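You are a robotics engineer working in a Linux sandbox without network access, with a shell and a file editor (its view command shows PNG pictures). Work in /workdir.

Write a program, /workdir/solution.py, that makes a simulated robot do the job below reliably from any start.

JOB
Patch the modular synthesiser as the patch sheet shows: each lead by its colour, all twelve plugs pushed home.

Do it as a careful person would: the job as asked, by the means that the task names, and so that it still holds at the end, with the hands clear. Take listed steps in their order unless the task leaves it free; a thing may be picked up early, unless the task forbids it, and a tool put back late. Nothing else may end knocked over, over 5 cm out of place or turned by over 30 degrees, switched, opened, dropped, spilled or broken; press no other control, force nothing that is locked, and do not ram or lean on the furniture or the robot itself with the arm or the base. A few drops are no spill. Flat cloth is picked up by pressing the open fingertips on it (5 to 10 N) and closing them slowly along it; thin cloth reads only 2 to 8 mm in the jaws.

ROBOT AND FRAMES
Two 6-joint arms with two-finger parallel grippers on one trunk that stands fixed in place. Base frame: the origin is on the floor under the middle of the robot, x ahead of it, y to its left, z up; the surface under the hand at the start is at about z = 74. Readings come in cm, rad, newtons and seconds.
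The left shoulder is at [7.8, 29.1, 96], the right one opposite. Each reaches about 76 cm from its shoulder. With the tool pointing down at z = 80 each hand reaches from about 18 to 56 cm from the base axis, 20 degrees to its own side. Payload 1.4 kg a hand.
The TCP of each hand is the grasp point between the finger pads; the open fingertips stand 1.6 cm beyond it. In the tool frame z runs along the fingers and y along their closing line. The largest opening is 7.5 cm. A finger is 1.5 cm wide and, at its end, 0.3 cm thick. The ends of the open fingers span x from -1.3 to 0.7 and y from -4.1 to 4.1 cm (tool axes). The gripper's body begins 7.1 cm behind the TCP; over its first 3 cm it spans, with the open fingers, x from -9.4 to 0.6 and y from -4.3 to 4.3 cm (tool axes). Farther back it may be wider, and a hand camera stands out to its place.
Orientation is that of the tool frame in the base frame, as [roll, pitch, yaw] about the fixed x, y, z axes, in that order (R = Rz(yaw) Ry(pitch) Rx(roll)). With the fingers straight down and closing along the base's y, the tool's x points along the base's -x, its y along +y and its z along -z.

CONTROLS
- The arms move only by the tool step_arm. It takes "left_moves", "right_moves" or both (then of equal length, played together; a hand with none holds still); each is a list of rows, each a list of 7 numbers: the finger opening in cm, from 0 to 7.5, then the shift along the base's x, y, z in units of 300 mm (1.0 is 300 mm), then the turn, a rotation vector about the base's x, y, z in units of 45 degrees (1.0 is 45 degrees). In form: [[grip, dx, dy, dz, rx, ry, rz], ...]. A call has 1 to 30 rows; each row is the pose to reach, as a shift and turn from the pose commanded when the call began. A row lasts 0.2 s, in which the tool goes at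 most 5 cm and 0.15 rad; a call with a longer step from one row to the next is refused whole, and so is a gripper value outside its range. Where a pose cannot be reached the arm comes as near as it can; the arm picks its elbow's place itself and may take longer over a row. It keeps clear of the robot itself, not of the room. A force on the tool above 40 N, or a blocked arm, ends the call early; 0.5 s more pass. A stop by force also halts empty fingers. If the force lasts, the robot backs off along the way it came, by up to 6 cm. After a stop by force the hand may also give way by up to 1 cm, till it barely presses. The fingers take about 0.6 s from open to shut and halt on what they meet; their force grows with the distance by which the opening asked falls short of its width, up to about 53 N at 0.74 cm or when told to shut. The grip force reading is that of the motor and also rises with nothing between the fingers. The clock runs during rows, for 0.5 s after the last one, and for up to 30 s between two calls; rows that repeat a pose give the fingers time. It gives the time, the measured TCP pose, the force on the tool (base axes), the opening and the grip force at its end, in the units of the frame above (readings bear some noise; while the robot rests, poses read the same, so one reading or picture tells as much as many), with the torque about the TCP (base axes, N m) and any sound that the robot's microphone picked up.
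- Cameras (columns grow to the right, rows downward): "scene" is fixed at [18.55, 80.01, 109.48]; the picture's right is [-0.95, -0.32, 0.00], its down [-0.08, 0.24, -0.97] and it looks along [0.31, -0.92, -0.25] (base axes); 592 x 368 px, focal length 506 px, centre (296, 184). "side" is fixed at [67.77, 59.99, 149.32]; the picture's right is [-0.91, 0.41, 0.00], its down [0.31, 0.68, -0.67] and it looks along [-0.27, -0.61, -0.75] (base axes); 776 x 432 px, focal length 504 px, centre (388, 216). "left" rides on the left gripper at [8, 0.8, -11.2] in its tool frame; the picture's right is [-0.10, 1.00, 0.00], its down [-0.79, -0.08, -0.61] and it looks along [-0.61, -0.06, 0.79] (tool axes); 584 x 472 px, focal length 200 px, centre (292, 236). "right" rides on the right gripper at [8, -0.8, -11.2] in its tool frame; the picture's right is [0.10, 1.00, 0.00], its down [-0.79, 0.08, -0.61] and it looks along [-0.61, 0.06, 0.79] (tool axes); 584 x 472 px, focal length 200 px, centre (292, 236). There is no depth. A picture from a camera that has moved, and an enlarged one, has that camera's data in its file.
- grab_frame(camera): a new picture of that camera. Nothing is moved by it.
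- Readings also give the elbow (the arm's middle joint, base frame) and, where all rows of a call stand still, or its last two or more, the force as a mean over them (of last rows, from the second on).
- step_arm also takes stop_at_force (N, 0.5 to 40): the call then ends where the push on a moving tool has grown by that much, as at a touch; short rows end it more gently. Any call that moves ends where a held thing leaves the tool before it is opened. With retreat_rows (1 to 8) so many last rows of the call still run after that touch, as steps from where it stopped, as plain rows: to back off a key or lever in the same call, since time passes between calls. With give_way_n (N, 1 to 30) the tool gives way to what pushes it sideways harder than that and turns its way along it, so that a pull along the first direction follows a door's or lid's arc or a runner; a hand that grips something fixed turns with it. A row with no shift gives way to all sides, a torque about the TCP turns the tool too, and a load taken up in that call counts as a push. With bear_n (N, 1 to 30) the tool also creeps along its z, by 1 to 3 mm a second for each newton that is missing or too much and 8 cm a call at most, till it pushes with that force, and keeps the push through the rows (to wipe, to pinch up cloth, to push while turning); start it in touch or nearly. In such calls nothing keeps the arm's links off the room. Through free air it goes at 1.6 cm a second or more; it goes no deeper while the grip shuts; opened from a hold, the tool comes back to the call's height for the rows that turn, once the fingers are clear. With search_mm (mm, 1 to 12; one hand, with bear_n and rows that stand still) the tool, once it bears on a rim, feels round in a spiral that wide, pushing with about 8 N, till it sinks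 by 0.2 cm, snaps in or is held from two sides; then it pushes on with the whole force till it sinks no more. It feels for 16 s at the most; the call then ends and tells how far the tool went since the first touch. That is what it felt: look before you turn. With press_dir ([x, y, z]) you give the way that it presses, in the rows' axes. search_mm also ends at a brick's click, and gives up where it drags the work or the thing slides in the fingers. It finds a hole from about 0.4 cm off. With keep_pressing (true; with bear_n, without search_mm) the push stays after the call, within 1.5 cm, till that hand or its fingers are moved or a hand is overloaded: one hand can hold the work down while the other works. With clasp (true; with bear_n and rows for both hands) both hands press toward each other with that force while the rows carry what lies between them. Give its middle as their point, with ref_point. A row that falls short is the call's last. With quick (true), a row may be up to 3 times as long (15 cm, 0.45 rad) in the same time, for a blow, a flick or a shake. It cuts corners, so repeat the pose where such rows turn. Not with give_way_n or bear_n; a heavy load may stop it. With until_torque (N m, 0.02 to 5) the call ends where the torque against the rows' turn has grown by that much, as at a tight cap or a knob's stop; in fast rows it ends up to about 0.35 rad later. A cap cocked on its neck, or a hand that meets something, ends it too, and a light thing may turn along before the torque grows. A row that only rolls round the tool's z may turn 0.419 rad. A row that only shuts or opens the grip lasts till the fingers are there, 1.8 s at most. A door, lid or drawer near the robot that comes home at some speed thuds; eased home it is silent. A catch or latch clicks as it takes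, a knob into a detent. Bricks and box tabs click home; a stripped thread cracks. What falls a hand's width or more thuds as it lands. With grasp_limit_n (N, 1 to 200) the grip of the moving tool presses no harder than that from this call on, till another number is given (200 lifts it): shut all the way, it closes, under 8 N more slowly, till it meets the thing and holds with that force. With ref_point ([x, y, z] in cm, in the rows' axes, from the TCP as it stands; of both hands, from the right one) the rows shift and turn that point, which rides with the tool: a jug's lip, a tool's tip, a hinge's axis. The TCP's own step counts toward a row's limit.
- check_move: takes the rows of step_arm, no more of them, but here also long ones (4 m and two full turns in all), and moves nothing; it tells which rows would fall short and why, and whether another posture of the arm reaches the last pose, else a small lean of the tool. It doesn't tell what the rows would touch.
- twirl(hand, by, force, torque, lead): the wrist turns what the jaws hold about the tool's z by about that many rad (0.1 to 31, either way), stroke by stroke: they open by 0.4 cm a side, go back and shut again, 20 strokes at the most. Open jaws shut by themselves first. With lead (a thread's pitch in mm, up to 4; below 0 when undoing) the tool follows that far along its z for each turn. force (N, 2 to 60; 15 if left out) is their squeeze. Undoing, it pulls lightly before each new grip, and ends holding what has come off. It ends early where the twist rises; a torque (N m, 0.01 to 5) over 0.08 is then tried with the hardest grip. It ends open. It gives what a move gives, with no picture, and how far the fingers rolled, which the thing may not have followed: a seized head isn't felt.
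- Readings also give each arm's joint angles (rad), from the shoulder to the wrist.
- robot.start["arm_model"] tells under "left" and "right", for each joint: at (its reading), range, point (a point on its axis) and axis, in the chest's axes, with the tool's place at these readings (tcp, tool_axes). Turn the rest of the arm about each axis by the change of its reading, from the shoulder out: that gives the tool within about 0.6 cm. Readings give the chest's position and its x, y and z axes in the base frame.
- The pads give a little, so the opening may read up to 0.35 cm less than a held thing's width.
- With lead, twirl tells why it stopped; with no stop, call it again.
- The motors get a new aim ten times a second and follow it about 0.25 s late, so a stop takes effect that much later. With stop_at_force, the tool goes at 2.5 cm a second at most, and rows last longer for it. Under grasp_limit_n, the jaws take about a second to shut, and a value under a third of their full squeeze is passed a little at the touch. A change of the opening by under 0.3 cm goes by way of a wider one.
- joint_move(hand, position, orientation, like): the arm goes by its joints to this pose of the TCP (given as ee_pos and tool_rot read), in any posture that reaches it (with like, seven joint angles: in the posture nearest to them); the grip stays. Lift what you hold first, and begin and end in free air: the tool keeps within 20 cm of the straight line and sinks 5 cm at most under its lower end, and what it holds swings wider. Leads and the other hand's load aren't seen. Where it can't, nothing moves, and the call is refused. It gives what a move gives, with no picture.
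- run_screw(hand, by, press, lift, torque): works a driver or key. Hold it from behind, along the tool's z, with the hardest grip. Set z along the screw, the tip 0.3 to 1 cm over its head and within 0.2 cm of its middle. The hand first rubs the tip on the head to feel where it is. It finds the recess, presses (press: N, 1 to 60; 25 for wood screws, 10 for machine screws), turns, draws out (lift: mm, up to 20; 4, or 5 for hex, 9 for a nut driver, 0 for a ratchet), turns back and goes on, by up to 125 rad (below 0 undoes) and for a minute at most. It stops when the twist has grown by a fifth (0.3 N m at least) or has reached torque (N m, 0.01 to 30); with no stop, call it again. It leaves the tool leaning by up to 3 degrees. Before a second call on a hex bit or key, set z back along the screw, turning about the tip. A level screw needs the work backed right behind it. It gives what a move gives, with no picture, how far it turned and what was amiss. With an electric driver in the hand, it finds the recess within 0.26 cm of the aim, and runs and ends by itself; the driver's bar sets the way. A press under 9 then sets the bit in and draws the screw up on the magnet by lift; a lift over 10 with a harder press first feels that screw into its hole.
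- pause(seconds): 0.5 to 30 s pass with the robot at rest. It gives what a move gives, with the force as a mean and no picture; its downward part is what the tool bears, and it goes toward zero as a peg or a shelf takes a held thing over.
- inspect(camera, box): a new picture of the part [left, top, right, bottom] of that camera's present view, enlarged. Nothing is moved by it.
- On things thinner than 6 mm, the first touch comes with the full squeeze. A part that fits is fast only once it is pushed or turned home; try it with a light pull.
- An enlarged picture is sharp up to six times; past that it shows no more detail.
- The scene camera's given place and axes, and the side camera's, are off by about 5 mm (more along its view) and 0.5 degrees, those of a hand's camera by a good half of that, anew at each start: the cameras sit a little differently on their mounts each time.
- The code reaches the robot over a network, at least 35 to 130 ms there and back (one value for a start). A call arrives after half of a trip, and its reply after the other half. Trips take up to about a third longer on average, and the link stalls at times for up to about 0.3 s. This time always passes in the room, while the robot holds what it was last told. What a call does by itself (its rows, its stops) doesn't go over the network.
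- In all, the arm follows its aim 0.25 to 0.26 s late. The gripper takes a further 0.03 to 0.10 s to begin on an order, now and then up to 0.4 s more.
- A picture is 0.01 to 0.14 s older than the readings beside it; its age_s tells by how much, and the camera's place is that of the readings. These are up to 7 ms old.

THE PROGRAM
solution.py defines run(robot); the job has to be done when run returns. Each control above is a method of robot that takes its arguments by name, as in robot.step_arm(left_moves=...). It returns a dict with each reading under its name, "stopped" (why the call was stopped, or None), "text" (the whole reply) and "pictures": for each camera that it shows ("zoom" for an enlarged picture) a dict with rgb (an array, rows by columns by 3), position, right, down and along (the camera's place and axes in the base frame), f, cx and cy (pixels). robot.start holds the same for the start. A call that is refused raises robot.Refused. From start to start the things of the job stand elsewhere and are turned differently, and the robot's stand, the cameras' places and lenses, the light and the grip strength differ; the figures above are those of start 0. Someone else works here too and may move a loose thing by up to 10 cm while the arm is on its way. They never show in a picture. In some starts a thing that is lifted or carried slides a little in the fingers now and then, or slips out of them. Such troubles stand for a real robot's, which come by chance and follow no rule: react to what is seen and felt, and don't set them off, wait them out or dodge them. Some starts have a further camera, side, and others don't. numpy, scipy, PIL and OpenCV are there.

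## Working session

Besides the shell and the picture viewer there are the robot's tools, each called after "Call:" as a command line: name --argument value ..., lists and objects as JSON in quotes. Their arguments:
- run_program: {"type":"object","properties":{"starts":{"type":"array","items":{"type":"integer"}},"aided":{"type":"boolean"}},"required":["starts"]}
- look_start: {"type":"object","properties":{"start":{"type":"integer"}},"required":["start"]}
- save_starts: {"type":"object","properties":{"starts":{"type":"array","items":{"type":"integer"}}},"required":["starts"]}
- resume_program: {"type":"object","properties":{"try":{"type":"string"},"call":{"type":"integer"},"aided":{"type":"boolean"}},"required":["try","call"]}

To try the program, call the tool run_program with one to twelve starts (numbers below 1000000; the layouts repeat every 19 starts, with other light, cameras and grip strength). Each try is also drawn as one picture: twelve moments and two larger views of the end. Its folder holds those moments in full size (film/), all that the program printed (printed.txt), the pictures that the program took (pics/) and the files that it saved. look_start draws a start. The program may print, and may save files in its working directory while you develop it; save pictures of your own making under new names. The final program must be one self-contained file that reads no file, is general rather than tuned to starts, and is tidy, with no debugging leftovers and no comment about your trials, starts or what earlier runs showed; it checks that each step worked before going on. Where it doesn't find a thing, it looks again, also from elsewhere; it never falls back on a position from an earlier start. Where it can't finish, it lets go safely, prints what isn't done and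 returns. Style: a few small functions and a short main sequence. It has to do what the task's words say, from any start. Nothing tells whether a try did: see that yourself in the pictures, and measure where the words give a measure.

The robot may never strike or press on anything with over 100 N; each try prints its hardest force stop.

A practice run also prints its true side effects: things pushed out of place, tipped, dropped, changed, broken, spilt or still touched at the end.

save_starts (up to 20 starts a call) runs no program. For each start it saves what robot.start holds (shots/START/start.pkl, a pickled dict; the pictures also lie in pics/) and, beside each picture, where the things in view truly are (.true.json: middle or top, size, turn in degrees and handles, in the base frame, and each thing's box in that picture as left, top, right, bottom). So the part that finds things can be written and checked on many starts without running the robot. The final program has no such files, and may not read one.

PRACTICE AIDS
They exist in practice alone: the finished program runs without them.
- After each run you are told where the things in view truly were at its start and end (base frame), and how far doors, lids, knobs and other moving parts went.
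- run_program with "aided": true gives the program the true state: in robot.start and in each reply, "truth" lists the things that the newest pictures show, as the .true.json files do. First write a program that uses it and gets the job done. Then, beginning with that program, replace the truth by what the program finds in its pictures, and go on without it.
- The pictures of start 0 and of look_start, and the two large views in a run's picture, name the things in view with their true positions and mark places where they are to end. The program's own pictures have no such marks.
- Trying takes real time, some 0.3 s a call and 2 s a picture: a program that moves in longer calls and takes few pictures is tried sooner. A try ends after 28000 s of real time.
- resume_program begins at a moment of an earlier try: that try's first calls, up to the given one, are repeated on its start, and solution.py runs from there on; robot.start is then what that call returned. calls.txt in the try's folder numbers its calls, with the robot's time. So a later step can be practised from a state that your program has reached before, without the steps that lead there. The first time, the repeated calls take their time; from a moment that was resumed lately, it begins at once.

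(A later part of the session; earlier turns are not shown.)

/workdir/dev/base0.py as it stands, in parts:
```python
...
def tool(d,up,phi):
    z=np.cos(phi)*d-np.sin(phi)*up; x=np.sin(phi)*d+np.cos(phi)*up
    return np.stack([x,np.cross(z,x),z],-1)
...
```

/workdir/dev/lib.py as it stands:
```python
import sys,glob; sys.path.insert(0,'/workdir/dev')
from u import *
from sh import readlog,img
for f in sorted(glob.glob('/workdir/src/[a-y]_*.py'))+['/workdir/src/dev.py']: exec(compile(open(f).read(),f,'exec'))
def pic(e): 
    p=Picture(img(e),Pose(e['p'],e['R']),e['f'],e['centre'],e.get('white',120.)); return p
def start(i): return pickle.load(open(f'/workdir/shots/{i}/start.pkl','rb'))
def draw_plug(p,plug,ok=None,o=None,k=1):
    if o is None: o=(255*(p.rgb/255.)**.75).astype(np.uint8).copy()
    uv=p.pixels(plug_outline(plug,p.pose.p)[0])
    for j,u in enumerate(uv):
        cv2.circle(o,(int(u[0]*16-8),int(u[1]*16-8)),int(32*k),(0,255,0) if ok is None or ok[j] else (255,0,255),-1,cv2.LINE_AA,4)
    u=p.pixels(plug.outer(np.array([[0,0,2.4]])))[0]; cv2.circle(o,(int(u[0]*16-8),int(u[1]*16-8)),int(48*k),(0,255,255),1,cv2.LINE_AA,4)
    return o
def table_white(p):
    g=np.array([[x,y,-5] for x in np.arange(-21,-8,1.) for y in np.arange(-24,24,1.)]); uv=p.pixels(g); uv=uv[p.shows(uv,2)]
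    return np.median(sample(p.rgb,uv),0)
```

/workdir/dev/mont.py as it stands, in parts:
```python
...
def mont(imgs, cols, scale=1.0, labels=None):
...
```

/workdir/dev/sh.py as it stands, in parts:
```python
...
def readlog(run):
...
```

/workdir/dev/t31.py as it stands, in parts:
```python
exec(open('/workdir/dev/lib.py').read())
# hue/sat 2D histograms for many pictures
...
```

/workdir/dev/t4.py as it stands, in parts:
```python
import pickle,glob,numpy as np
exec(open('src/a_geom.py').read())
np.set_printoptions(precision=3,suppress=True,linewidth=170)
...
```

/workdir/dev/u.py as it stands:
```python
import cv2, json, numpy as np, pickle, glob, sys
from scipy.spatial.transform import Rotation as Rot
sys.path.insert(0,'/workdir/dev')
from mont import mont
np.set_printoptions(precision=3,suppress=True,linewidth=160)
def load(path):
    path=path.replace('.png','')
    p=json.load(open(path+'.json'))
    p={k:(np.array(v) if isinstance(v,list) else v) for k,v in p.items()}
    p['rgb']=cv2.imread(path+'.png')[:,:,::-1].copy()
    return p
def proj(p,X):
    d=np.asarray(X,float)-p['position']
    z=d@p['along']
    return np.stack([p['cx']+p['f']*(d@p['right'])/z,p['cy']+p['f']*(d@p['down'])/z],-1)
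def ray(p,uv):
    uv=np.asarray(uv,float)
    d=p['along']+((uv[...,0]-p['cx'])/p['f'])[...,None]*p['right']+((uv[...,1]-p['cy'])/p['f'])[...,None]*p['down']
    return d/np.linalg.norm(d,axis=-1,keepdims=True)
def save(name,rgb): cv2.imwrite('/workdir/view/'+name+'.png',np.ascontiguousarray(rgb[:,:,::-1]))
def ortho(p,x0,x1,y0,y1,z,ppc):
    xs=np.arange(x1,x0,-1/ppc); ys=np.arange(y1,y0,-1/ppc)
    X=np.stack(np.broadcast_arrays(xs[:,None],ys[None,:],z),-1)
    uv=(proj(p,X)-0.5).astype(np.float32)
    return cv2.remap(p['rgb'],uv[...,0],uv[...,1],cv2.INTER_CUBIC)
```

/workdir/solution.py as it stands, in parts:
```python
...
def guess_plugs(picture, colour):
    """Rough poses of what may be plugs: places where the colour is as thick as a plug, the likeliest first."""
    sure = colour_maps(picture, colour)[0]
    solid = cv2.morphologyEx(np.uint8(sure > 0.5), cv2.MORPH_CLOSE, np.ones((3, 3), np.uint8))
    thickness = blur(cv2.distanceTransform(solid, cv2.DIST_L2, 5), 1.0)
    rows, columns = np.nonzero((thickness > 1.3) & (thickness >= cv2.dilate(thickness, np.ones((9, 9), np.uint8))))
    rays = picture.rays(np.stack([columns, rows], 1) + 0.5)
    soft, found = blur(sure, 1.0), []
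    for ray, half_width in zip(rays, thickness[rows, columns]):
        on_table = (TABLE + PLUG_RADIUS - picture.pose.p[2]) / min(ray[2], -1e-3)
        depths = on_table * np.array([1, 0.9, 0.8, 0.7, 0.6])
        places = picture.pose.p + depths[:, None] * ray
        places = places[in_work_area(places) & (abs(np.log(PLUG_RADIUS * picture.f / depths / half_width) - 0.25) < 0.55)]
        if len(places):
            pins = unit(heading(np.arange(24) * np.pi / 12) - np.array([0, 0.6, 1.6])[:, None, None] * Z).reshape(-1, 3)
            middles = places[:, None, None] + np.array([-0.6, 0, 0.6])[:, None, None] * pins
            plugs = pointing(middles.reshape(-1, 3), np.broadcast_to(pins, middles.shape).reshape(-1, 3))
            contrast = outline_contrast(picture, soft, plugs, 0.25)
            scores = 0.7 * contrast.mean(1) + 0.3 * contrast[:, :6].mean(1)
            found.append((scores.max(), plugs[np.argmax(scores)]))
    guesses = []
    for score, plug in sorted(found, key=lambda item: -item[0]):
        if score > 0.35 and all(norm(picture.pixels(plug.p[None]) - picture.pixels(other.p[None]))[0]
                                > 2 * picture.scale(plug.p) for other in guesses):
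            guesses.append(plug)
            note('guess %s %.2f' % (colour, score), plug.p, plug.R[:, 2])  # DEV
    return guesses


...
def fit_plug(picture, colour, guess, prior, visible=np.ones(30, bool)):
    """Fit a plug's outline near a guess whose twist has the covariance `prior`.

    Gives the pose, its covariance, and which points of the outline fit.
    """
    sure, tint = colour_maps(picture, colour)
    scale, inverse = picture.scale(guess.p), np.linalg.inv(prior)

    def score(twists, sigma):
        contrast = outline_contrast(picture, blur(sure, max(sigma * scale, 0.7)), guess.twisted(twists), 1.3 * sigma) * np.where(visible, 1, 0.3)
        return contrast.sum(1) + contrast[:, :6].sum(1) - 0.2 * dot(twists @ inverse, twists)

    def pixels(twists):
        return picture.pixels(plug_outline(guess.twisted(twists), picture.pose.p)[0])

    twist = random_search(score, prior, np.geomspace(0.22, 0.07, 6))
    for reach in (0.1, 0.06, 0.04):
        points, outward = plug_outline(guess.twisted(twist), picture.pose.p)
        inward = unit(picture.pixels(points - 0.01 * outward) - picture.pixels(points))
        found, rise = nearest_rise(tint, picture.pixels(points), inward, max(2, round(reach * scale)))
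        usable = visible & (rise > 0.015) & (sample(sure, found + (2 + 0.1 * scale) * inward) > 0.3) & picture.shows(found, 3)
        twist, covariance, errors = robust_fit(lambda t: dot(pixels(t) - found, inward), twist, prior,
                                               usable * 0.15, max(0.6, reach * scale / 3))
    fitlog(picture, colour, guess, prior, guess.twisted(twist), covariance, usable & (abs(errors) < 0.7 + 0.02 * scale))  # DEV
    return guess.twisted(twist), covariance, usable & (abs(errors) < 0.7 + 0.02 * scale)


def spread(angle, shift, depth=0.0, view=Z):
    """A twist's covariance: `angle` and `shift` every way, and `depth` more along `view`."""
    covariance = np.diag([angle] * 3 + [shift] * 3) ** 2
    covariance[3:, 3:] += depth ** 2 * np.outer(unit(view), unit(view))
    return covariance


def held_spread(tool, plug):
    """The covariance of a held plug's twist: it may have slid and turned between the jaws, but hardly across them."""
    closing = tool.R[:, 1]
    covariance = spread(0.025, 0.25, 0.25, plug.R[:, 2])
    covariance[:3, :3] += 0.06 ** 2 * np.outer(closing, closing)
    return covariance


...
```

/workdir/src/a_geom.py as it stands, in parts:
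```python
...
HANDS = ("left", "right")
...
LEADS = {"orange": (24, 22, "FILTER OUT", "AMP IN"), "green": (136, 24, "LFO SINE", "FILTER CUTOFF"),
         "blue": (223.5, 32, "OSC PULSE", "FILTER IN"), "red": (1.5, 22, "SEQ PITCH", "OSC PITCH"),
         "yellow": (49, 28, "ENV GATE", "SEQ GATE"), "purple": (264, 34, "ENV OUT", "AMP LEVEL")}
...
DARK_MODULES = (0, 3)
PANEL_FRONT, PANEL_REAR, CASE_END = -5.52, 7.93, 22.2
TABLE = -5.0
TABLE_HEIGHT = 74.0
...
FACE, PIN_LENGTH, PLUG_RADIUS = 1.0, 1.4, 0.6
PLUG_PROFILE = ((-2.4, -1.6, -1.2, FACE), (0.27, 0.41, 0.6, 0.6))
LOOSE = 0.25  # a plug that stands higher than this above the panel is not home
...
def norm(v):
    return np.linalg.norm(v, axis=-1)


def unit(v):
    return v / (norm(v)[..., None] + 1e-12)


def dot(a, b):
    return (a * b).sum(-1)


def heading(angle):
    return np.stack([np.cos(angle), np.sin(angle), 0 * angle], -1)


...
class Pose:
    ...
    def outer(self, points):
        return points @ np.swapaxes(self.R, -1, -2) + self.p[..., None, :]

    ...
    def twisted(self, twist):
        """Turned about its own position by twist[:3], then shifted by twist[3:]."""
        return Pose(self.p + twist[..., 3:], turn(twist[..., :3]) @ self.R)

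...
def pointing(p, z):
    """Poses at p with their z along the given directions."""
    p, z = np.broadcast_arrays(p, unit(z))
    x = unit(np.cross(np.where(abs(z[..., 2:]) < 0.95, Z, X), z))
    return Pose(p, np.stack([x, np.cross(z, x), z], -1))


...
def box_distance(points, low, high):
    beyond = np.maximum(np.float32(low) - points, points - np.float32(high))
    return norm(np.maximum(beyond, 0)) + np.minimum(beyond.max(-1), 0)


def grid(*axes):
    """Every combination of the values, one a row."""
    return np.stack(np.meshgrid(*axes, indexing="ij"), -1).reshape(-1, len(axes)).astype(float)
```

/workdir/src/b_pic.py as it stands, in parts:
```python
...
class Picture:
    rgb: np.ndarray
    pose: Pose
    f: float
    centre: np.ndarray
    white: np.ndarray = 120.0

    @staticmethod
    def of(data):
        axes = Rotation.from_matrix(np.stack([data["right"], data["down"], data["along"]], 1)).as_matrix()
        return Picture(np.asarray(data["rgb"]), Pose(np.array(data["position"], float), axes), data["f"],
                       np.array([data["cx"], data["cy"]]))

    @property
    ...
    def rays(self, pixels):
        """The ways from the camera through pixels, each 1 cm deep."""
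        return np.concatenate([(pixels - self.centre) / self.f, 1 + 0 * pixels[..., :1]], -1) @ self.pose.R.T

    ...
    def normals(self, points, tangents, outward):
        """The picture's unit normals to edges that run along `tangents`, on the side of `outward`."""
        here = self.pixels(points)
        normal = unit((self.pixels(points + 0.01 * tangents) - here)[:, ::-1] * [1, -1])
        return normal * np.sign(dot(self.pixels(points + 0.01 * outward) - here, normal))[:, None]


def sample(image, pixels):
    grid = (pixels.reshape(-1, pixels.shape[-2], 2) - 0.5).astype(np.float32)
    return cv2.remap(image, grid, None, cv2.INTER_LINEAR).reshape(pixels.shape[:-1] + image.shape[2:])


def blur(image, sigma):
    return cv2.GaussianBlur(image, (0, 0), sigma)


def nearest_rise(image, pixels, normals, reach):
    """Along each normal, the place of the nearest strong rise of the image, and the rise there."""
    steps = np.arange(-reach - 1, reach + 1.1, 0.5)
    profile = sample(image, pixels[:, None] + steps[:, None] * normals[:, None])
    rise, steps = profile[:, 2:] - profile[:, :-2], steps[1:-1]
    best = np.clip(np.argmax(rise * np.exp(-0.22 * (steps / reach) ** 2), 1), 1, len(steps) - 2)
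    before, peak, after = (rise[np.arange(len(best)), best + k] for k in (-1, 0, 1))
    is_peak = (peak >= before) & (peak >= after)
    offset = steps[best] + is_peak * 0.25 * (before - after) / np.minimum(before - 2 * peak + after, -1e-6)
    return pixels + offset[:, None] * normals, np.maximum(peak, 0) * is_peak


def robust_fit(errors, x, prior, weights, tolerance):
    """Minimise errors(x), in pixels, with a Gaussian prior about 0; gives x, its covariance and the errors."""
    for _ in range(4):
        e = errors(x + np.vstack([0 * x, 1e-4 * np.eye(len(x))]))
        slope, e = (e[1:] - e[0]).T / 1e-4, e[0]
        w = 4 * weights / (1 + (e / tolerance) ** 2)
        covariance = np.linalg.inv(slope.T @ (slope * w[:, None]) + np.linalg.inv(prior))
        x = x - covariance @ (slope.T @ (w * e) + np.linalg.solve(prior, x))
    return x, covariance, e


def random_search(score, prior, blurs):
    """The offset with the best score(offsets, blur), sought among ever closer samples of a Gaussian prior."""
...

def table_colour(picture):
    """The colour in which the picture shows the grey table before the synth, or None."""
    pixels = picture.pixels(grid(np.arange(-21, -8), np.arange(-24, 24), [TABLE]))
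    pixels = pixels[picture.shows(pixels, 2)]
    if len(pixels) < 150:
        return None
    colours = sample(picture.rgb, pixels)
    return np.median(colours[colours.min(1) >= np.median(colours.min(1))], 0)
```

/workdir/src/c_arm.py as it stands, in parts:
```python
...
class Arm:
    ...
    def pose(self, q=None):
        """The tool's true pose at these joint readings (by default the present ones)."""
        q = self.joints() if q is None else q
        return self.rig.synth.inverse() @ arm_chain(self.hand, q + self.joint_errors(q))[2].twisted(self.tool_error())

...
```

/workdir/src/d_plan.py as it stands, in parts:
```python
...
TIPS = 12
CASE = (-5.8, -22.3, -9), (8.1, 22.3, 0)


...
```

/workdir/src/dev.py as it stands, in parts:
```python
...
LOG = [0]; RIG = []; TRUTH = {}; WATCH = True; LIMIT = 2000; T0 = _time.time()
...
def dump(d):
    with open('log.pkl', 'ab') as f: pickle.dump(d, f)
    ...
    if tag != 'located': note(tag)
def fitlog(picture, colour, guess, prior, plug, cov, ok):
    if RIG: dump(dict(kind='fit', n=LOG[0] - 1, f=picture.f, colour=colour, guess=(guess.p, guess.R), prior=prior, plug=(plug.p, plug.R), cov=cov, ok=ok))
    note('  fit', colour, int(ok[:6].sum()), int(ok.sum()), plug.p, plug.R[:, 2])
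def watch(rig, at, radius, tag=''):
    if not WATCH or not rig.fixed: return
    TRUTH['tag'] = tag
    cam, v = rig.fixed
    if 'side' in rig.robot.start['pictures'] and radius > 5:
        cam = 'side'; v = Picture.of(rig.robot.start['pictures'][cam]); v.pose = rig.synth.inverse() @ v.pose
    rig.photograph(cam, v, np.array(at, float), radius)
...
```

View /workdir/view/a.png

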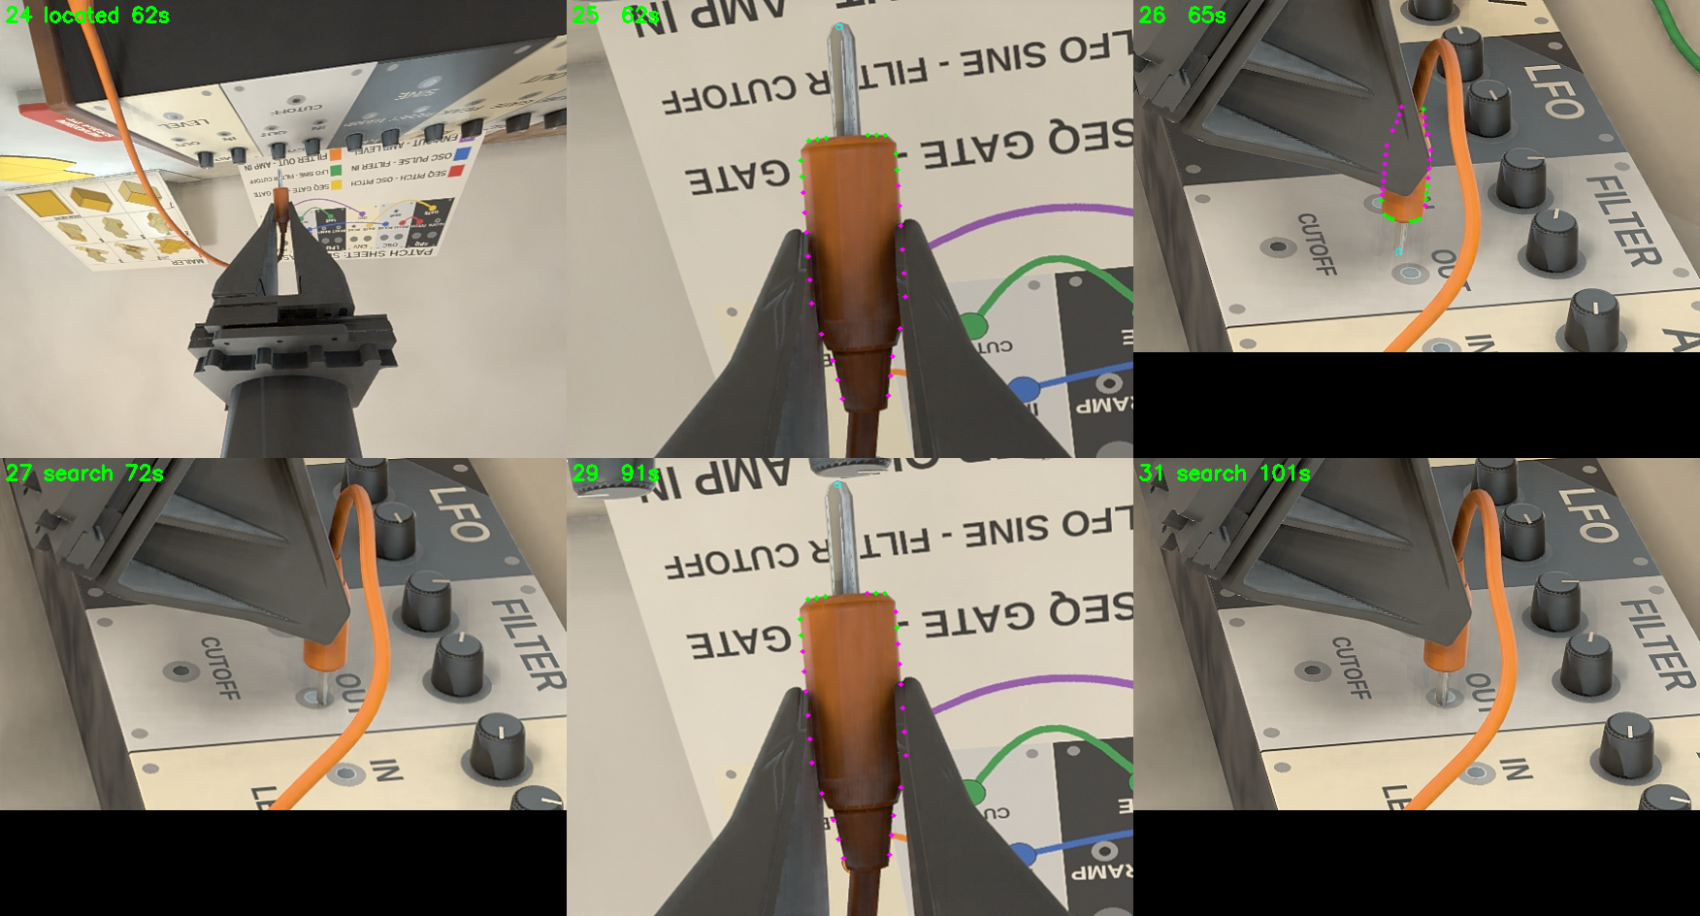

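```bash
cd /workdir; mkdir -p old; cp -r src old/src_010; python3 - <<'E'
import re
s=open('src/a_geom.py').read()
s=s.replace("PLUG_PROFILE = ((-2.4, -1.6, -1.2, FACE), (0.27, 0.41, 0.6, 0.6))","PLUG_PROFILE = ((-2.45, -2.4, -1.62, -1.6, -1.2, FACE), (0.2, 0.265, 0.38, 0.45, 0.6, 0.6))")
open('src/a_geom.py','w').write(s)
s=open('src/b_pic.py').read()
a=s.index('def nearest_rise'); b=s.index('def robust_fit')
s=s[:a]+'''def nearest_edge(image, pixels, normals, reach, mask=None):
    """Along each normal, the place of the nearest strong rise of a grey image, and the rise there.

    With a mask, the image is in colour, and any change of it counts where the mask rises.
    """
    steps = np.arange(-reach - 1, reach + 1.1, 0.5)
    places = pixels[:, None] + steps[:, None] * normals[:, None]
    profile = sample(image, places)
    rise, steps, places = profile[:, 2:] - profile[:, :-2], steps[1:-1], places[:, 1:-1]
    if mask is not None:
        inside, outside = (sample(mask, places + gap * normals[:, None]) for gap in (3, -3))
        rise = norm(rise) * np.clip(3 * (inside - outside), 0, 1)
    best = np.clip(np.argmax(rise * np.exp(-0.22 * (steps / reach) ** 2), 1), 1, len(steps) - 2)
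    before, peak, after = (rise[np.arange(len(best)), best + k] for k in (-1, 0, 1))
    is_peak = (peak >= before) & (peak >= after)
    offset = steps[best] + is_peak * 0.25 * (before - after) / np.minimum(before - 2 * peak + after, -1e-6)
    return pixels + offset[:, None] * normals, np.maximum(peak, 0) * is_peak


'''+s[b:]
s=s.replace('nearest_rise','nearest_edge')
a=s.index('def table_colour')
s=s[:a]+'''def grey_tint(picture):
    """The tint with which the picture shows the grey table and the panel."""
    points = grid(np.arange(-21, 8), np.arange(-21, 22), [0])
    points[points[:, 0] < -6, 2] = TABLE
    pixels = picture.pixels(points)
    colours = sample(picture.rgb, pixels[picture.shows(pixels)]) + 1.0
    colours = colours[colours.min(1) >= np.median(colours.min(1))]
    return np.median(colours / colours.mean(1, keepdims=True), 0)
'''
s=s.replace("white: np.ndarray = 120.0","white: np.ndarray = 1.0")
open('src/b_pic.py','w').write(s)
E
cat > src/b_plug.py <<'E'


# ---------------------------------------------------------------- seeing plugs

# Where a plug's outline is looked at: six points on the front face, then a pair on the sides at each z.
OUTLINE_Z = np.repeat([0.75, 0.55, 0.35, 0.1, -0.15, -0.4, -0.7, -1.0, -1.4, -1.8, -2.0, -2.25, -2.7, -3.1], 2)
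WHOLE = np.ones(6 + len(OUTLINE_Z), bool)
BESIDE_JAWS = np.r_[WHOLE[:6], abs(OUTLINE_Z + 0.5) > 0.8]


@dataclass
class Fit:
    """A plug's pose, the covariance of its twist, and how well each point of its outline fits, from 0 to 1."""
    plug: Pose
    covariance: np.ndarray
    fitting: np.ndarray

    def shows(self, points):
        return self.fitting.sum() >= points and self.fitting[:6].sum() >= 1.8


def colour_mask(picture, colour):
    """How surely each pixel has a lead's colour, from 0 to 1."""
    hue = LEADS[colour][0]
    hsv = cv2.cvtColor(blur(picture.rgb.astype(np.float32), 0.7) / np.float32(picture.white), cv2.COLOR_RGB2HSV)
    off = abs((hsv[..., 0] - hue + 180) % 360 - 180)
    saturation = hsv[..., 1] * hsv[..., 2] / (hsv[..., 2] + 7)
    ramp = (0.42, 0.7) if colour == "orange" else (0.3, 0.52) if hue < 60 else (0.22, 0.42)  # wood is a pale orange
    return np.clip(((11 if hue < 60 else 22) - off) / 4 + 0.5, 0, 1) * np.float32(np.interp(saturation, ramp, (0, 1)))


def plug_outline(plug, eye):
    """Points on plugs' outlines as seen from `eye`, and the outward way at each."""
    pin, view = plug.R[..., None, :, 2], unit(plug.p - eye)[..., None, :]
    slant, across = dot(pin, view)[..., None], unit(np.cross(pin, view))
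    away, ahead = np.cross(across, pin) * np.sign(slant), unit(pin - slant * view)
    sine, rounding = np.outer([0.52, 0.7, 0.86], [1, -1]).reshape(-1, 1), 0.12
    cosine = np.sqrt(1 - sine ** 2)
    face_out = unit(sine * abs(slant) * across + cosine * ahead)
    face = (FACE - rounding) * pin + (PLUG_RADIUS - rounding) * (sine * across - cosine * away) + rounding * face_out
    z = OUTLINE_Z[:, None]
    radius = np.interp(z, *PLUG_PROFILE)
    taper = (radius - np.interp(z - 0.01, *PLUG_PROFILE)) / 0.01
    cosine = np.minimum(taper * abs(slant) / np.sqrt(1.0001 - slant ** 2), 0.9)
    radial = np.resize([1, -1], z.shape) * np.sqrt(1 - cosine ** 2) * across + cosine * away
    return (plug.p[..., None, :] + np.concatenate([face, z * pin + radius * radial], -2),
            np.concatenate([face_out, unit(radial - taper * pin)], -2))


def outline_contrast(picture, mask, plugs, gap):
    """How much higher the mask is `gap` inside the plugs' outlines than outside, at each point of them."""
    points, outward = plug_outline(plugs, picture.pose.p)
    return sample(mask, picture.pixels(points - gap * outward)) - sample(mask, picture.pixels(points + gap * outward))


def ground_under(points):
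    return np.where(box_distance(points * [1, 1, 0], *CASE) < 0.5, 0, TABLE)


def resting_height(pins):
    """How high above the ground plugs rest with their pins pointing these ways."""
    sine = -pins[..., 2]
    cosine = np.sqrt(1.0001 - sine ** 2)
    return np.maximum(PLUG_RADIUS * cosine + 0.9 * abs(sine), 0.17 * cosine + (FACE + PIN_LENGTH) * sine)


def in_work_area(points):
    return ((points > [-32, -36, TABLE - 3]) & (points < [24, 36, 8])).all(-1)


def guess_plugs(picture, colour):
    """Rough poses of what may be plugs, the likeliest first. They are sought where the colour is thickest."""
    mask, eye = colour_mask(picture, colour), picture.pose.p
    solid = cv2.morphologyEx(np.uint8(mask > 0.6), cv2.MORPH_CLOSE, np.ones((3, 3), np.uint8))
    thickness = blur(cv2.distanceTransform(solid, cv2.DIST_L2, 5), 1.0)
    peaks = (thickness > picture.f / 170) & (thickness >= cv2.dilate(thickness, np.ones((9, 9), np.uint8)))
    pins = unit(heading(np.arange(24) * np.pi / 12) - np.array([0, 0.4, 1, 2.5])[:, None, None] * Z).reshape(-1, 3)
    soft, found = blur(mask, max(0.6, picture.f / 300)), []
    for ray, half_width in zip(picture.rays(np.argwhere(peaks)[:, ::-1] + 0.5), thickness[peaks]):
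        by_size = PLUG_RADIUS * picture.f / (half_width + 0.7)
        depths = (np.array([[TABLE], [0]]) + resting_height(pins) - eye[2]) / min(ray[2], -1e-3)
        depths = np.vstack([depths, by_size + 0 * depths[0]])[..., None] + np.zeros(3)
        places = eye + depths[..., None] * ray + np.array([-0.3, 0.2, 0.7])[:, None] * pins[:, None]
        some = in_work_area(places) & (abs(np.log(np.maximum(depths, 1) / by_size)) < 0.4)
        if some.any():
            plugs = pointing(places[some], np.broadcast_to(pins[:, None], places.shape)[some])
            contrast = outline_contrast(picture, soft, plugs, 0.22)
            parts = np.stack([part.mean(1) for part in np.split(contrast, [6, 22], 1)])
            afloat = abs(plugs.p[:, 2] - ground_under(plugs.p) - resting_height(plugs.R[..., 2]))
            end_on = abs(plugs.R[..., 2] @ unit(ray)) > 0.88
            scores = (parts.sum(0) + parts.min(0)) / 4 - 0.03 * afloat - end_on
            found.append((scores.max(), plugs[np.argmax(scores)]))
    guesses = []
    for score, plug in sorted(found, key=lambda item: -item[0]):
        if score > 0.3 and all(norm(np.cross(plug.p - other.p, unit(plug.p - eye))) > 2 for other in guesses):
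            guesses.append(plug)
            plug.score = score  # DEV
            note('guess %s %.2f' % (colour, score), plug.p, plug.R[:, 2])  # DEV
    return guesses


def snap_outline(picture, mask, guess, prior, visible, twist):
    """Draw a plug's outline, from `twist` of a guess on, to the edges of the masked colour."""
    smooth, scale = blur(picture.rgb.astype(np.float32), 0.8), picture.scale(guess.p)

    def pixels(twists):
        return picture.pixels(plug_outline(guess.twisted(twists), picture.pose.p)[0])

    for reach in np.maximum(2, np.round(np.array([0.3, 0.15, 0.07, 0.04]) * scale)):
        points, outward = plug_outline(guess.twisted(twist), picture.pose.p)
        inward = unit(picture.pixels(points - 0.01 * outward) - picture.pixels(points))
        found, rise = nearest_edge(smooth, picture.pixels(points), inward, reach, mask)
        usable = visible & (rise > 3) & picture.shows(found, 3)
        twist, covariance, errors = robust_fit(lambda t: dot(pixels(t) - found, inward), twist, prior,
                                               usable * 0.15, max(0.7, reach / 4))
    return Fit(guess.twisted(twist), covariance, usable * np.exp(-0.5 * (errors / (0.5 + 0.012 * scale)) ** 2))


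def fit_plug(picture, colour, guess, prior, visible=WHOLE):
    """Fit a plug's outline near a guess whose twist has the covariance `prior`."""
    mask, scale, inverse = colour_mask(picture, colour), picture.scale(guess.p), np.linalg.inv(prior)

    def score(twists, sigma):
        contrast = outline_contrast(picture, blur(mask, max(sigma * scale, 0.7)), guess.twisted(twists), 1.3 * sigma)
        return contrast @ np.where(visible, 1, 0.3) + contrast[:, :6].sum(1) - 0.2 * dot(twists @ inverse, twists)

    fit = snap_outline(picture, mask, guess, prior, visible, random_search(score, prior, np.geomspace(0.2, 0.07, 5)))
    fitlog(picture, colour, guess, prior, fit)  # DEV
    return fit


def fit_loose_plug(picture, colour, guess, doubt=0.15):
    """Fit a plug at whichever slant to the view suits best; one that lies flat, within `doubt`, is preferred."""
    eye, mask = picture.pose.p, colour_mask(picture, colour)
    first = fit_plug(picture, colour, guess, spread(0.2, 0.3, 1.5, guess.p - eye))
    view, pin = unit(first.plug.p - eye), first.plug.R[:, 2]
    ahead, face = unit(pin - (pin @ view) * view), first.plug.p + FACE * pin
    fits = [(first.fitting.sum(), first)]
    for slant in np.radians([-50, -22, 22, 50]):
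        pin = np.cos(slant) * ahead + np.sin(slant) * view
        fit = snap_outline(picture, mask, pointing(face - FACE * pin, pin), spread(0.25, 0.3, 2, view), WHOLE, np.zeros(6))
        fits.append((fit.fitting.sum(), fit))
    for ground in (TABLE, 0):
        pin = unit(ahead - ahead[2] / min(view[2], -0.05) * view)
        flat = pointing(face + (ground + PLUG_RADIUS - face[2]) / min(view[2], -0.05) * view - FACE * pin, pin)
        if norm(flat.p - first.plug.p) < 6 and ground_under(flat.p) == ground:
            fit = snap_outline(picture, mask, flat, np.diag([0.015, 0.015, 0.3, 2, 2, doubt]) ** 2, WHOLE, np.zeros(6))
            fits.append((fit.fitting.sum() + 4 - abs(fit.plug.R[2, 2]) / 0.05 - abs(fit.plug.p[2] - flat.p[2]) / (2 * doubt), fit))
    note('   starts', ' '.join('%.0f(%.2f,%.1f)' % (m, f.plug.R[2, 2], f.plug.p[2]) for m, f in fits))  # DEV
    best = max(fits, key=lambda item: item[0])[1]
    fitlog(picture, colour, guess, None, best)  # DEV
    return best


def spread(angle, shift, depth=0.0, view=Z):
    """A twist's covariance: `angle` and `shift` every way, and `depth` more along `view`."""
    covariance = np.diag([angle] * 3 + [shift] * 3) ** 2
    covariance[3:, 3:] += depth ** 2 * np.outer(unit(view), unit(view))
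    return covariance


def held_spread(tool, plug):
    """The covariance of a held plug's twist: it may have slid and turned between the jaws, but hardly across them."""
    closing = tool.R[:, 1]
    covariance = spread(0.025, 0.25, 0.25, plug.R[:, 2])
    covariance[:3, :3] += 0.06 ** 2 * np.outer(closing, closing)
    return covariance
E
python3 - <<'E'
s=open('/workdir/src/d_plan.py').read()
s=s.replace("CASE = (-5.8, -22.3, -9), (8.1, 22.3, 0)\n","")
open('/workdir/src/d_plan.py','w').write(s)
s=open('/workdir/src/a_geom.py').read()
s=s.replace("PANEL_FRONT, PANEL_REAR, CASE_END = -5.52, 7.93, 22.2\n","PANEL_FRONT, PANEL_REAR = -5.52, 7.93\nCASE = (-5.8, -22.3, -9), (8.1, 22.3, 0)\n")
open('/workdir/src/a_geom.py','w').write(s)
s=open('/workdir/src/dev.py').read()
a=s.index('def fitlog'); b=s.index('def watch')
s=s[:a]+'''def fitlog(picture, colour, guess, prior, fit):
    plug = fit.plug
    if RIG: dump(dict(kind='fit', n=LOG[0] - 1, f=picture.f, colour=colour, guess=(guess.p, guess.R), prior=prior, plug=(plug.p, plug.R), cov=fit.covariance, ok=fit.fitting > .4))
    note('  fit' if prior is not None else '  best', colour, '%.1f %.1f' % (fit.fitting[:6].sum(), fit.fitting.sum()), plug.p, plug.R[:, 2])
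'''+s[b:]
open('/workdir/src/dev.py','w').write(s)
s=open('/workdir/dev/lib.py').read()
s=s.replace("e.get('white',120.)); return p","np.ones(3)*e.get('white',1.)/np.mean(e.get('white',1.))); return p").replace("ok is None or ok[j]","ok is None or j>=len(ok) or ok[j]")
open('/workdir/dev/lib.py','w').write(s)
E
cat > dev/t32.py <<'E'
# run the loose-plug detector over logged zooms
exec(open('/workdir/dev/lib.py').read())
import time
V='-v' in sys.argv
if not V:
    def note(*a): pass
ims=[];lab=[]
for arg in [a for a in sys.argv[1:] if a!='-v']:
    run,*r=arg.split(':'); L=readlog(run)
    for i,e in enumerate(L):
        if e['cam'] in HANDS and e['f']>300 and e['fits'] and (not r or str(i) in r[0].split(',')):
            p=pic(e); c=e['fits'][0]['colour']; t=time.time(); o=(255*(p.rgb/255.)**.75).astype(np.uint8).copy(); s=''
            for g in guess_plugs(p,c)[:2]:
                f=fit_loose_plug(p,c,g); draw_plug(p,f.plug,f.fitting>.4,o,2)
                s+=' %.2f/%.0f'%(g.score,f.fitting.sum())
                print(run,i,c,'%.2f %.1f %.1f'%(g.score,f.fitting[:6].sum(),f.fitting.sum()),f.plug.p,f.plug.R[:,2],'%.1fs'%(time.time()-t))
            ims.append(o); lab.append(f'{i}{s}')
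n=len(ims); cols=2 if n<=4 else 3 if n<=6 else 4 if n<=12 else 5 if n<=20 else 6 if n<=30 else 8
save('a',mont(ims,cols,min(1,1700/584/cols),lab))
E
python3 dev/t32.py 010_start9
```

```text
010_start9 2 orange 0.65 3.6 15.6 [13.73 13.3  -4.43] [-0.08 -1.    0.  ] 0.3s
010_start9 5 orange 0.41 2.0 7.0 [16.21 -2.    1.85] [-0.46 -0.78  0.42] 0.2s
010_start9 6 orange 0.85 5.9 26.9 [ 11.87 -12.64  -4.39] [-0.07 -1.   -0.  ] 0.2s
010_start9 7 orange 0.87 4.9 26.3 [13.73 13.71 -4.48] [ 0.07  1.   -0.  ] 0.2s
010_start9 10 orange 0.86 4.8 21.0 [13.71 13.74 -4.38] [0.07 1.   0.  ] 0.2s
010_start9 15 orange 0.80 5.7 25.8 [ 0.35 -5.84  0.64] [ 0.38 -0.93 -0.  ] 0.2s
010_start9 16 orange 0.81 5.8 30.9 [-3.4  19.61  0.87] [ 0.14  0.98 -0.11] 0.3s
010_start9 17 orange 0.83 0.0 7.3 [-3.58 19.1   1.15] [ 0.22  0.94 -0.27] 0.3s
010_start9 18 orange 0.66 0.0 12.6 [ 0.37 -5.2   0.19] [-0.26 -0.57  0.78] 0.3s
010_start9 20 orange 0.40 1.9 8.3 [18.4  -0.03  0.21] [-0.56  0.65  0.51] 0.2s
010_start9 21 orange 0.87 5.9 29.1 [ 0.42 -5.85  0.64] [ 0.37 -0.93 -0.  ] 0.3s
010_start9 22 orange 0.89 5.0 26.5 [-3.28 19.81  0.61] [ 0.14  0.99 -0.  ] 0.3s
010_start9 23 orange 0.86 4.7 27.3 [-3.27 19.8   0.63] [ 0.14  0.99 -0.  ] 0.2s
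010_start9 25 orange 0.90 5.9 30.4 [ 0.44 -5.91  0.6 ] [ 0.37 -0.93 -0.  ] 0.3s
010_start9 25 orange 0.43 0.0 13.7 [ 5.21 -4.24  2.66] [ 0.86  0.23 -0.46] 0.5s
010_start9 27 orange 0.87 4.7 27.3 [ 0.43 -5.92  0.69] [ 0.38 -0.93 -0.  ] 0.3s
010_start9 30 orange 0.41 3.7 21.7 [ 0.45 -5.74  0.68] [ 0.37 -0.93 -0.  ] 0.2s
010_start9 30 orange 0.41 0.0 9.0 [-0.64 -2.55 -3.72] [-0.47  0.78 -0.41] 0.4s
010_start9 34 orange 0.69 5.9 29.2 [-3.4  19.39  0.99] [ 0.12  0.99 -0.07] 0.2s
010_start9 39 orange 0.39 3.0 6.3 [17.09 -1.43  2.  ] [ 0.29 -0.31 -0.9 ] 0.2s
010_start9 40 orange 0.70 4.0 26.4 [ 0.44 -5.9   0.65] [ 0.37 -0.93 -0.  ] 0.2s
010_start9 41 orange 0.75 2.0 24.6 [ 0.44 -5.9   0.64] [ 0.38 -0.93 -0.  ] 0.3s
010_start9 44 orange 0.44 4.0 28.6 [ 0.43 -5.95  0.83] [ 0.38 -0.93  0.01] 0.2s
010_start9 47 orange 0.57 4.8 29.0 [ 0.41 -5.94  0.64] [ 0.38 -0.93 -0.  ] 0.2s
010_start9 49 orange 0.94 5.4 27.7 [ 0.44 -5.91  0.68] [ 0.38 -0.93 -0.  ] 0.3s
010_start9 54 orange 0.91 4.8 26.0 [ 0.4  -5.89  0.66] [ 0.38 -0.93  0.  ] 0.3s
010_start9 55 orange 0.76 0.0 13.0 [-3.06 19.28 -0.02] [ 0.26  0.83 -0.5 ] 0.3s
010_start9 56 orange 0.80 3.0 12.1 [-5.04 16.71  4.86] [ 0.31  0.87 -0.39] 0.3s
010_start9 57 orange 0.75 0.0 16.1 [ 0.42 -5.89  0.63] [ 0.37 -0.93 -0.  ] 0.2s
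010_start9 59 orange 0.58 6.0 26.8 [-3.26 19.85  0.65] [0.12 0.99 0.  ] 0.3s
```

View /workdir/view/a.png

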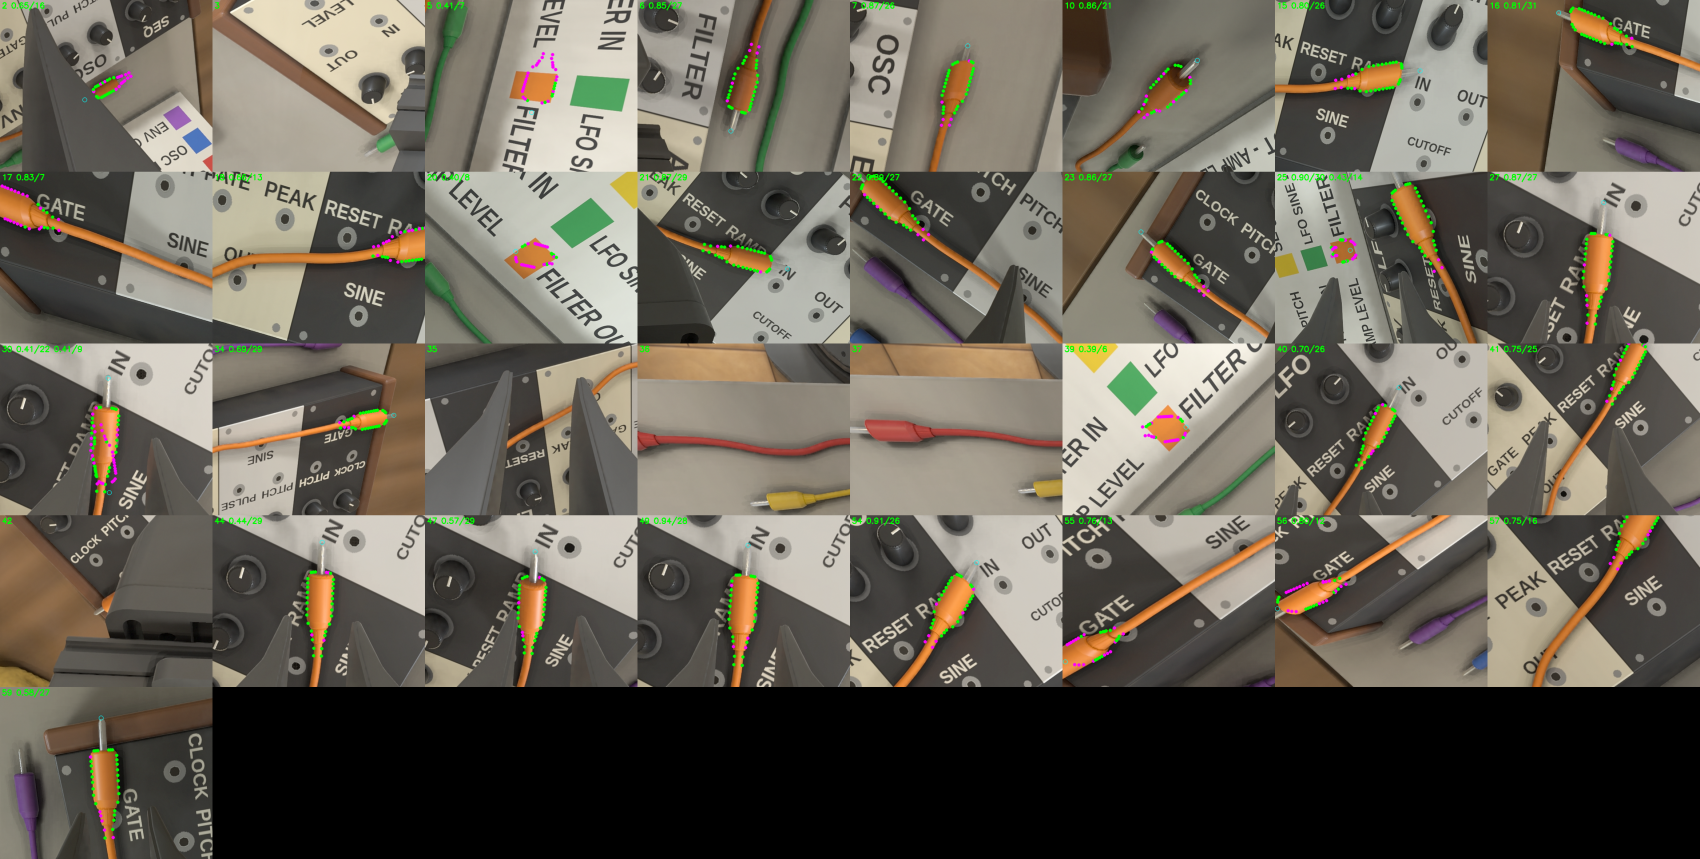

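```bash
cd /workdir; python3 - <<'E'
s=open('/workdir/src/b_plug.py').read()
s=s.replace('''    return np.clip(((11 if hue < 60 else 22) - off) / 4 + 0.5, 0, 1) * np.float32(np.interp(saturation, ramp, (0, 1)))
''','''    mask = np.clip(((11 if hue < 60 else 22) - off) / 4 + 0.5, 0, 1) * np.float32(np.interp(saturation, ramp, (0, 1)))
    highlight = cv2.getStructuringElement(cv2.MORPH_ELLIPSE, (3 + 2 * int(min(picture.f, 1200) / 160),) * 2)
    return np.where(hsv[..., 2] > 110, cv2.morphologyEx(mask, cv2.MORPH_CLOSE, highlight), mask)
''')
s=s.replace('''    solid = cv2.morphologyEx(np.uint8(mask > 0.6), cv2.MORPH_CLOSE, np.ones((3, 3), np.uint8))
    thickness = blur(cv2.distanceTransform(solid, cv2.DIST_L2, 5), 1.0)''','''    thickness = blur(cv2.distanceTransform(np.uint8(mask > 0.6), cv2.DIST_L2, 5), 1.0)''')
open('/workdir/src/b_plug.py','w').write(s)
E
python3 dev/t32.py 010_start9:30,44,47,59 010_start5 010_start2
```

```text
010_start9 30 orange 0.90 4.0 19.8 [ 0.45 -5.74  0.66] [ 0.37 -0.93 -0.  ] 0.3s
010_start9 44 orange 0.93 3.9 27.6 [ 0.44 -5.93  0.69] [ 0.38 -0.93 -0.  ] 0.3s
010_start9 47 orange 0.55 4.7 30.5 [ 0.41 -5.95  0.65] [ 0.38 -0.93 -0.  ] 0.3s
010_start9 59 orange 0.92 5.9 27.6 [-3.26 19.85  0.65] [0.12 0.99 0.  ] 0.3s
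010_start5 2 orange 0.74 4.7 24.2 [15.9  18.48 -5.78] [-0.51  0.65  0.57] 0.2s
010_start5 7 orange 0.91 5.8 26.3 [14.57 17.64 -4.47] [0.13 0.99 0.  ] 0.2s
010_start5 12 orange 0.96 4.2 25.1 [-9.01 -4.94 -4.4 ] [-0.41 -0.91 -0.  ] 0.2s
010_start5 13 orange 0.84 5.7 27.7 [-1.37 19.56  0.61] [0.04 1.   0.  ] 0.2s
010_start5 15 orange 0.81 5.7 24.9 [-1.36 19.56  0.59] [0.04 1.   0.  ] 0.2s
010_start5 17 orange 0.98 4.2 25.4 [-9.04 -4.73 -4.09] [-0.34 -0.92 -0.19] 0.2s
010_start5 19 orange 0.84 3.0 26.3 [-9.07 -4.92 -4.04] [-0.3 -0.9 -0.3] 0.2s
010_start5 22 orange 0.98 5.9 27.6 [-9.12 -4.87 -4.08] [-0.32 -0.91 -0.27] 0.2s
010_start5 31 orange 0.94 3.4 24.9 [-9.   -4.93 -4.39] [-0.4  -0.92  0.  ] 0.2s
010_start5 32 orange 0.79 6.0 27.6 [-1.35 19.51  0.62] [0.04 1.   0.  ] 0.3s
010_start5 34 orange 0.79 6.0 27.6 [-1.36 19.5   0.63] [0.04 1.   0.  ] 0.2s
010_start5 36 orange 0.97 3.5 22.9 [-9.07 -4.78 -4.06] [-0.33 -0.92 -0.22] 0.2s
010_start5 38 orange 0.96 5.7 27.5 [-9.04 -4.89 -4.25] [-0.31 -0.91 -0.27] 0.2s
010_start5 41 orange 0.98 5.9 26.7 [-8.99 -4.8  -4.3 ] [-0.24 -0.88 -0.41] 0.2s
010_start5 50 orange 0.94 5.3 24.2 [-9.03 -4.85 -4.42] [-0.34 -0.94  0.  ] 0.3s
010_start5 55 orange 0.96 5.9 28.1 [-9.   -4.87 -4.13] [-0.3  -0.91 -0.3 ] 0.2s
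010_start2 3 orange 0.69 5.7 26.6 [ 12.96 -10.07  -4.43] [ 0.08 -1.   -0.  ] 0.2s
010_start2 7 orange 0.37 3.0 12.6 [16.07 -1.37  7.87] [ 0.39  0.52 -0.76] 0.1s
010_start2 8 orange 0.90 4.8 29.9 [10.94 16.28 -4.42] [-0.07  1.    0.  ] 0.2s
010_start2 9 orange 0.65 4.4 25.9 [ 13.42 -11.08  -6.89] [-0.09 -0.82  0.56] 0.2s
010_start2 17 orange 0.71 5.0 28.1 [-2.22 19.66  0.61] [0.16 0.99 0.  ] 0.3s
010_start2 18 orange 0.70 5.3 23.1 [-7.34 -5.1  -4.44] [-0.04 -1.   -0.  ] 0.2s
010_start2 19 orange 0.67 5.8 26.5 [-2.22 19.67  0.61] [0.16 0.99 0.  ] 0.2s
010_start2 20 orange 0.83 3.8 24.3 [-2.23 19.67  0.62] [0.16 0.99 0.  ] 0.2s
010_start2 22 orange 0.90 6.0 28.3 [-2.22 19.7   0.62] [ 0.16  0.99 -0.  ] 0.2s
010_start2 25 orange 0.60 5.5 16.4 [  1.1  -12.07   5.21] [-0.01  0.07 -1.  ] 0.2s
010_start2 29 orange 0.60 3.5 15.0 [  1.29 -12.19   4.47] [-0.24  0.09 -0.97] 0.2s
```

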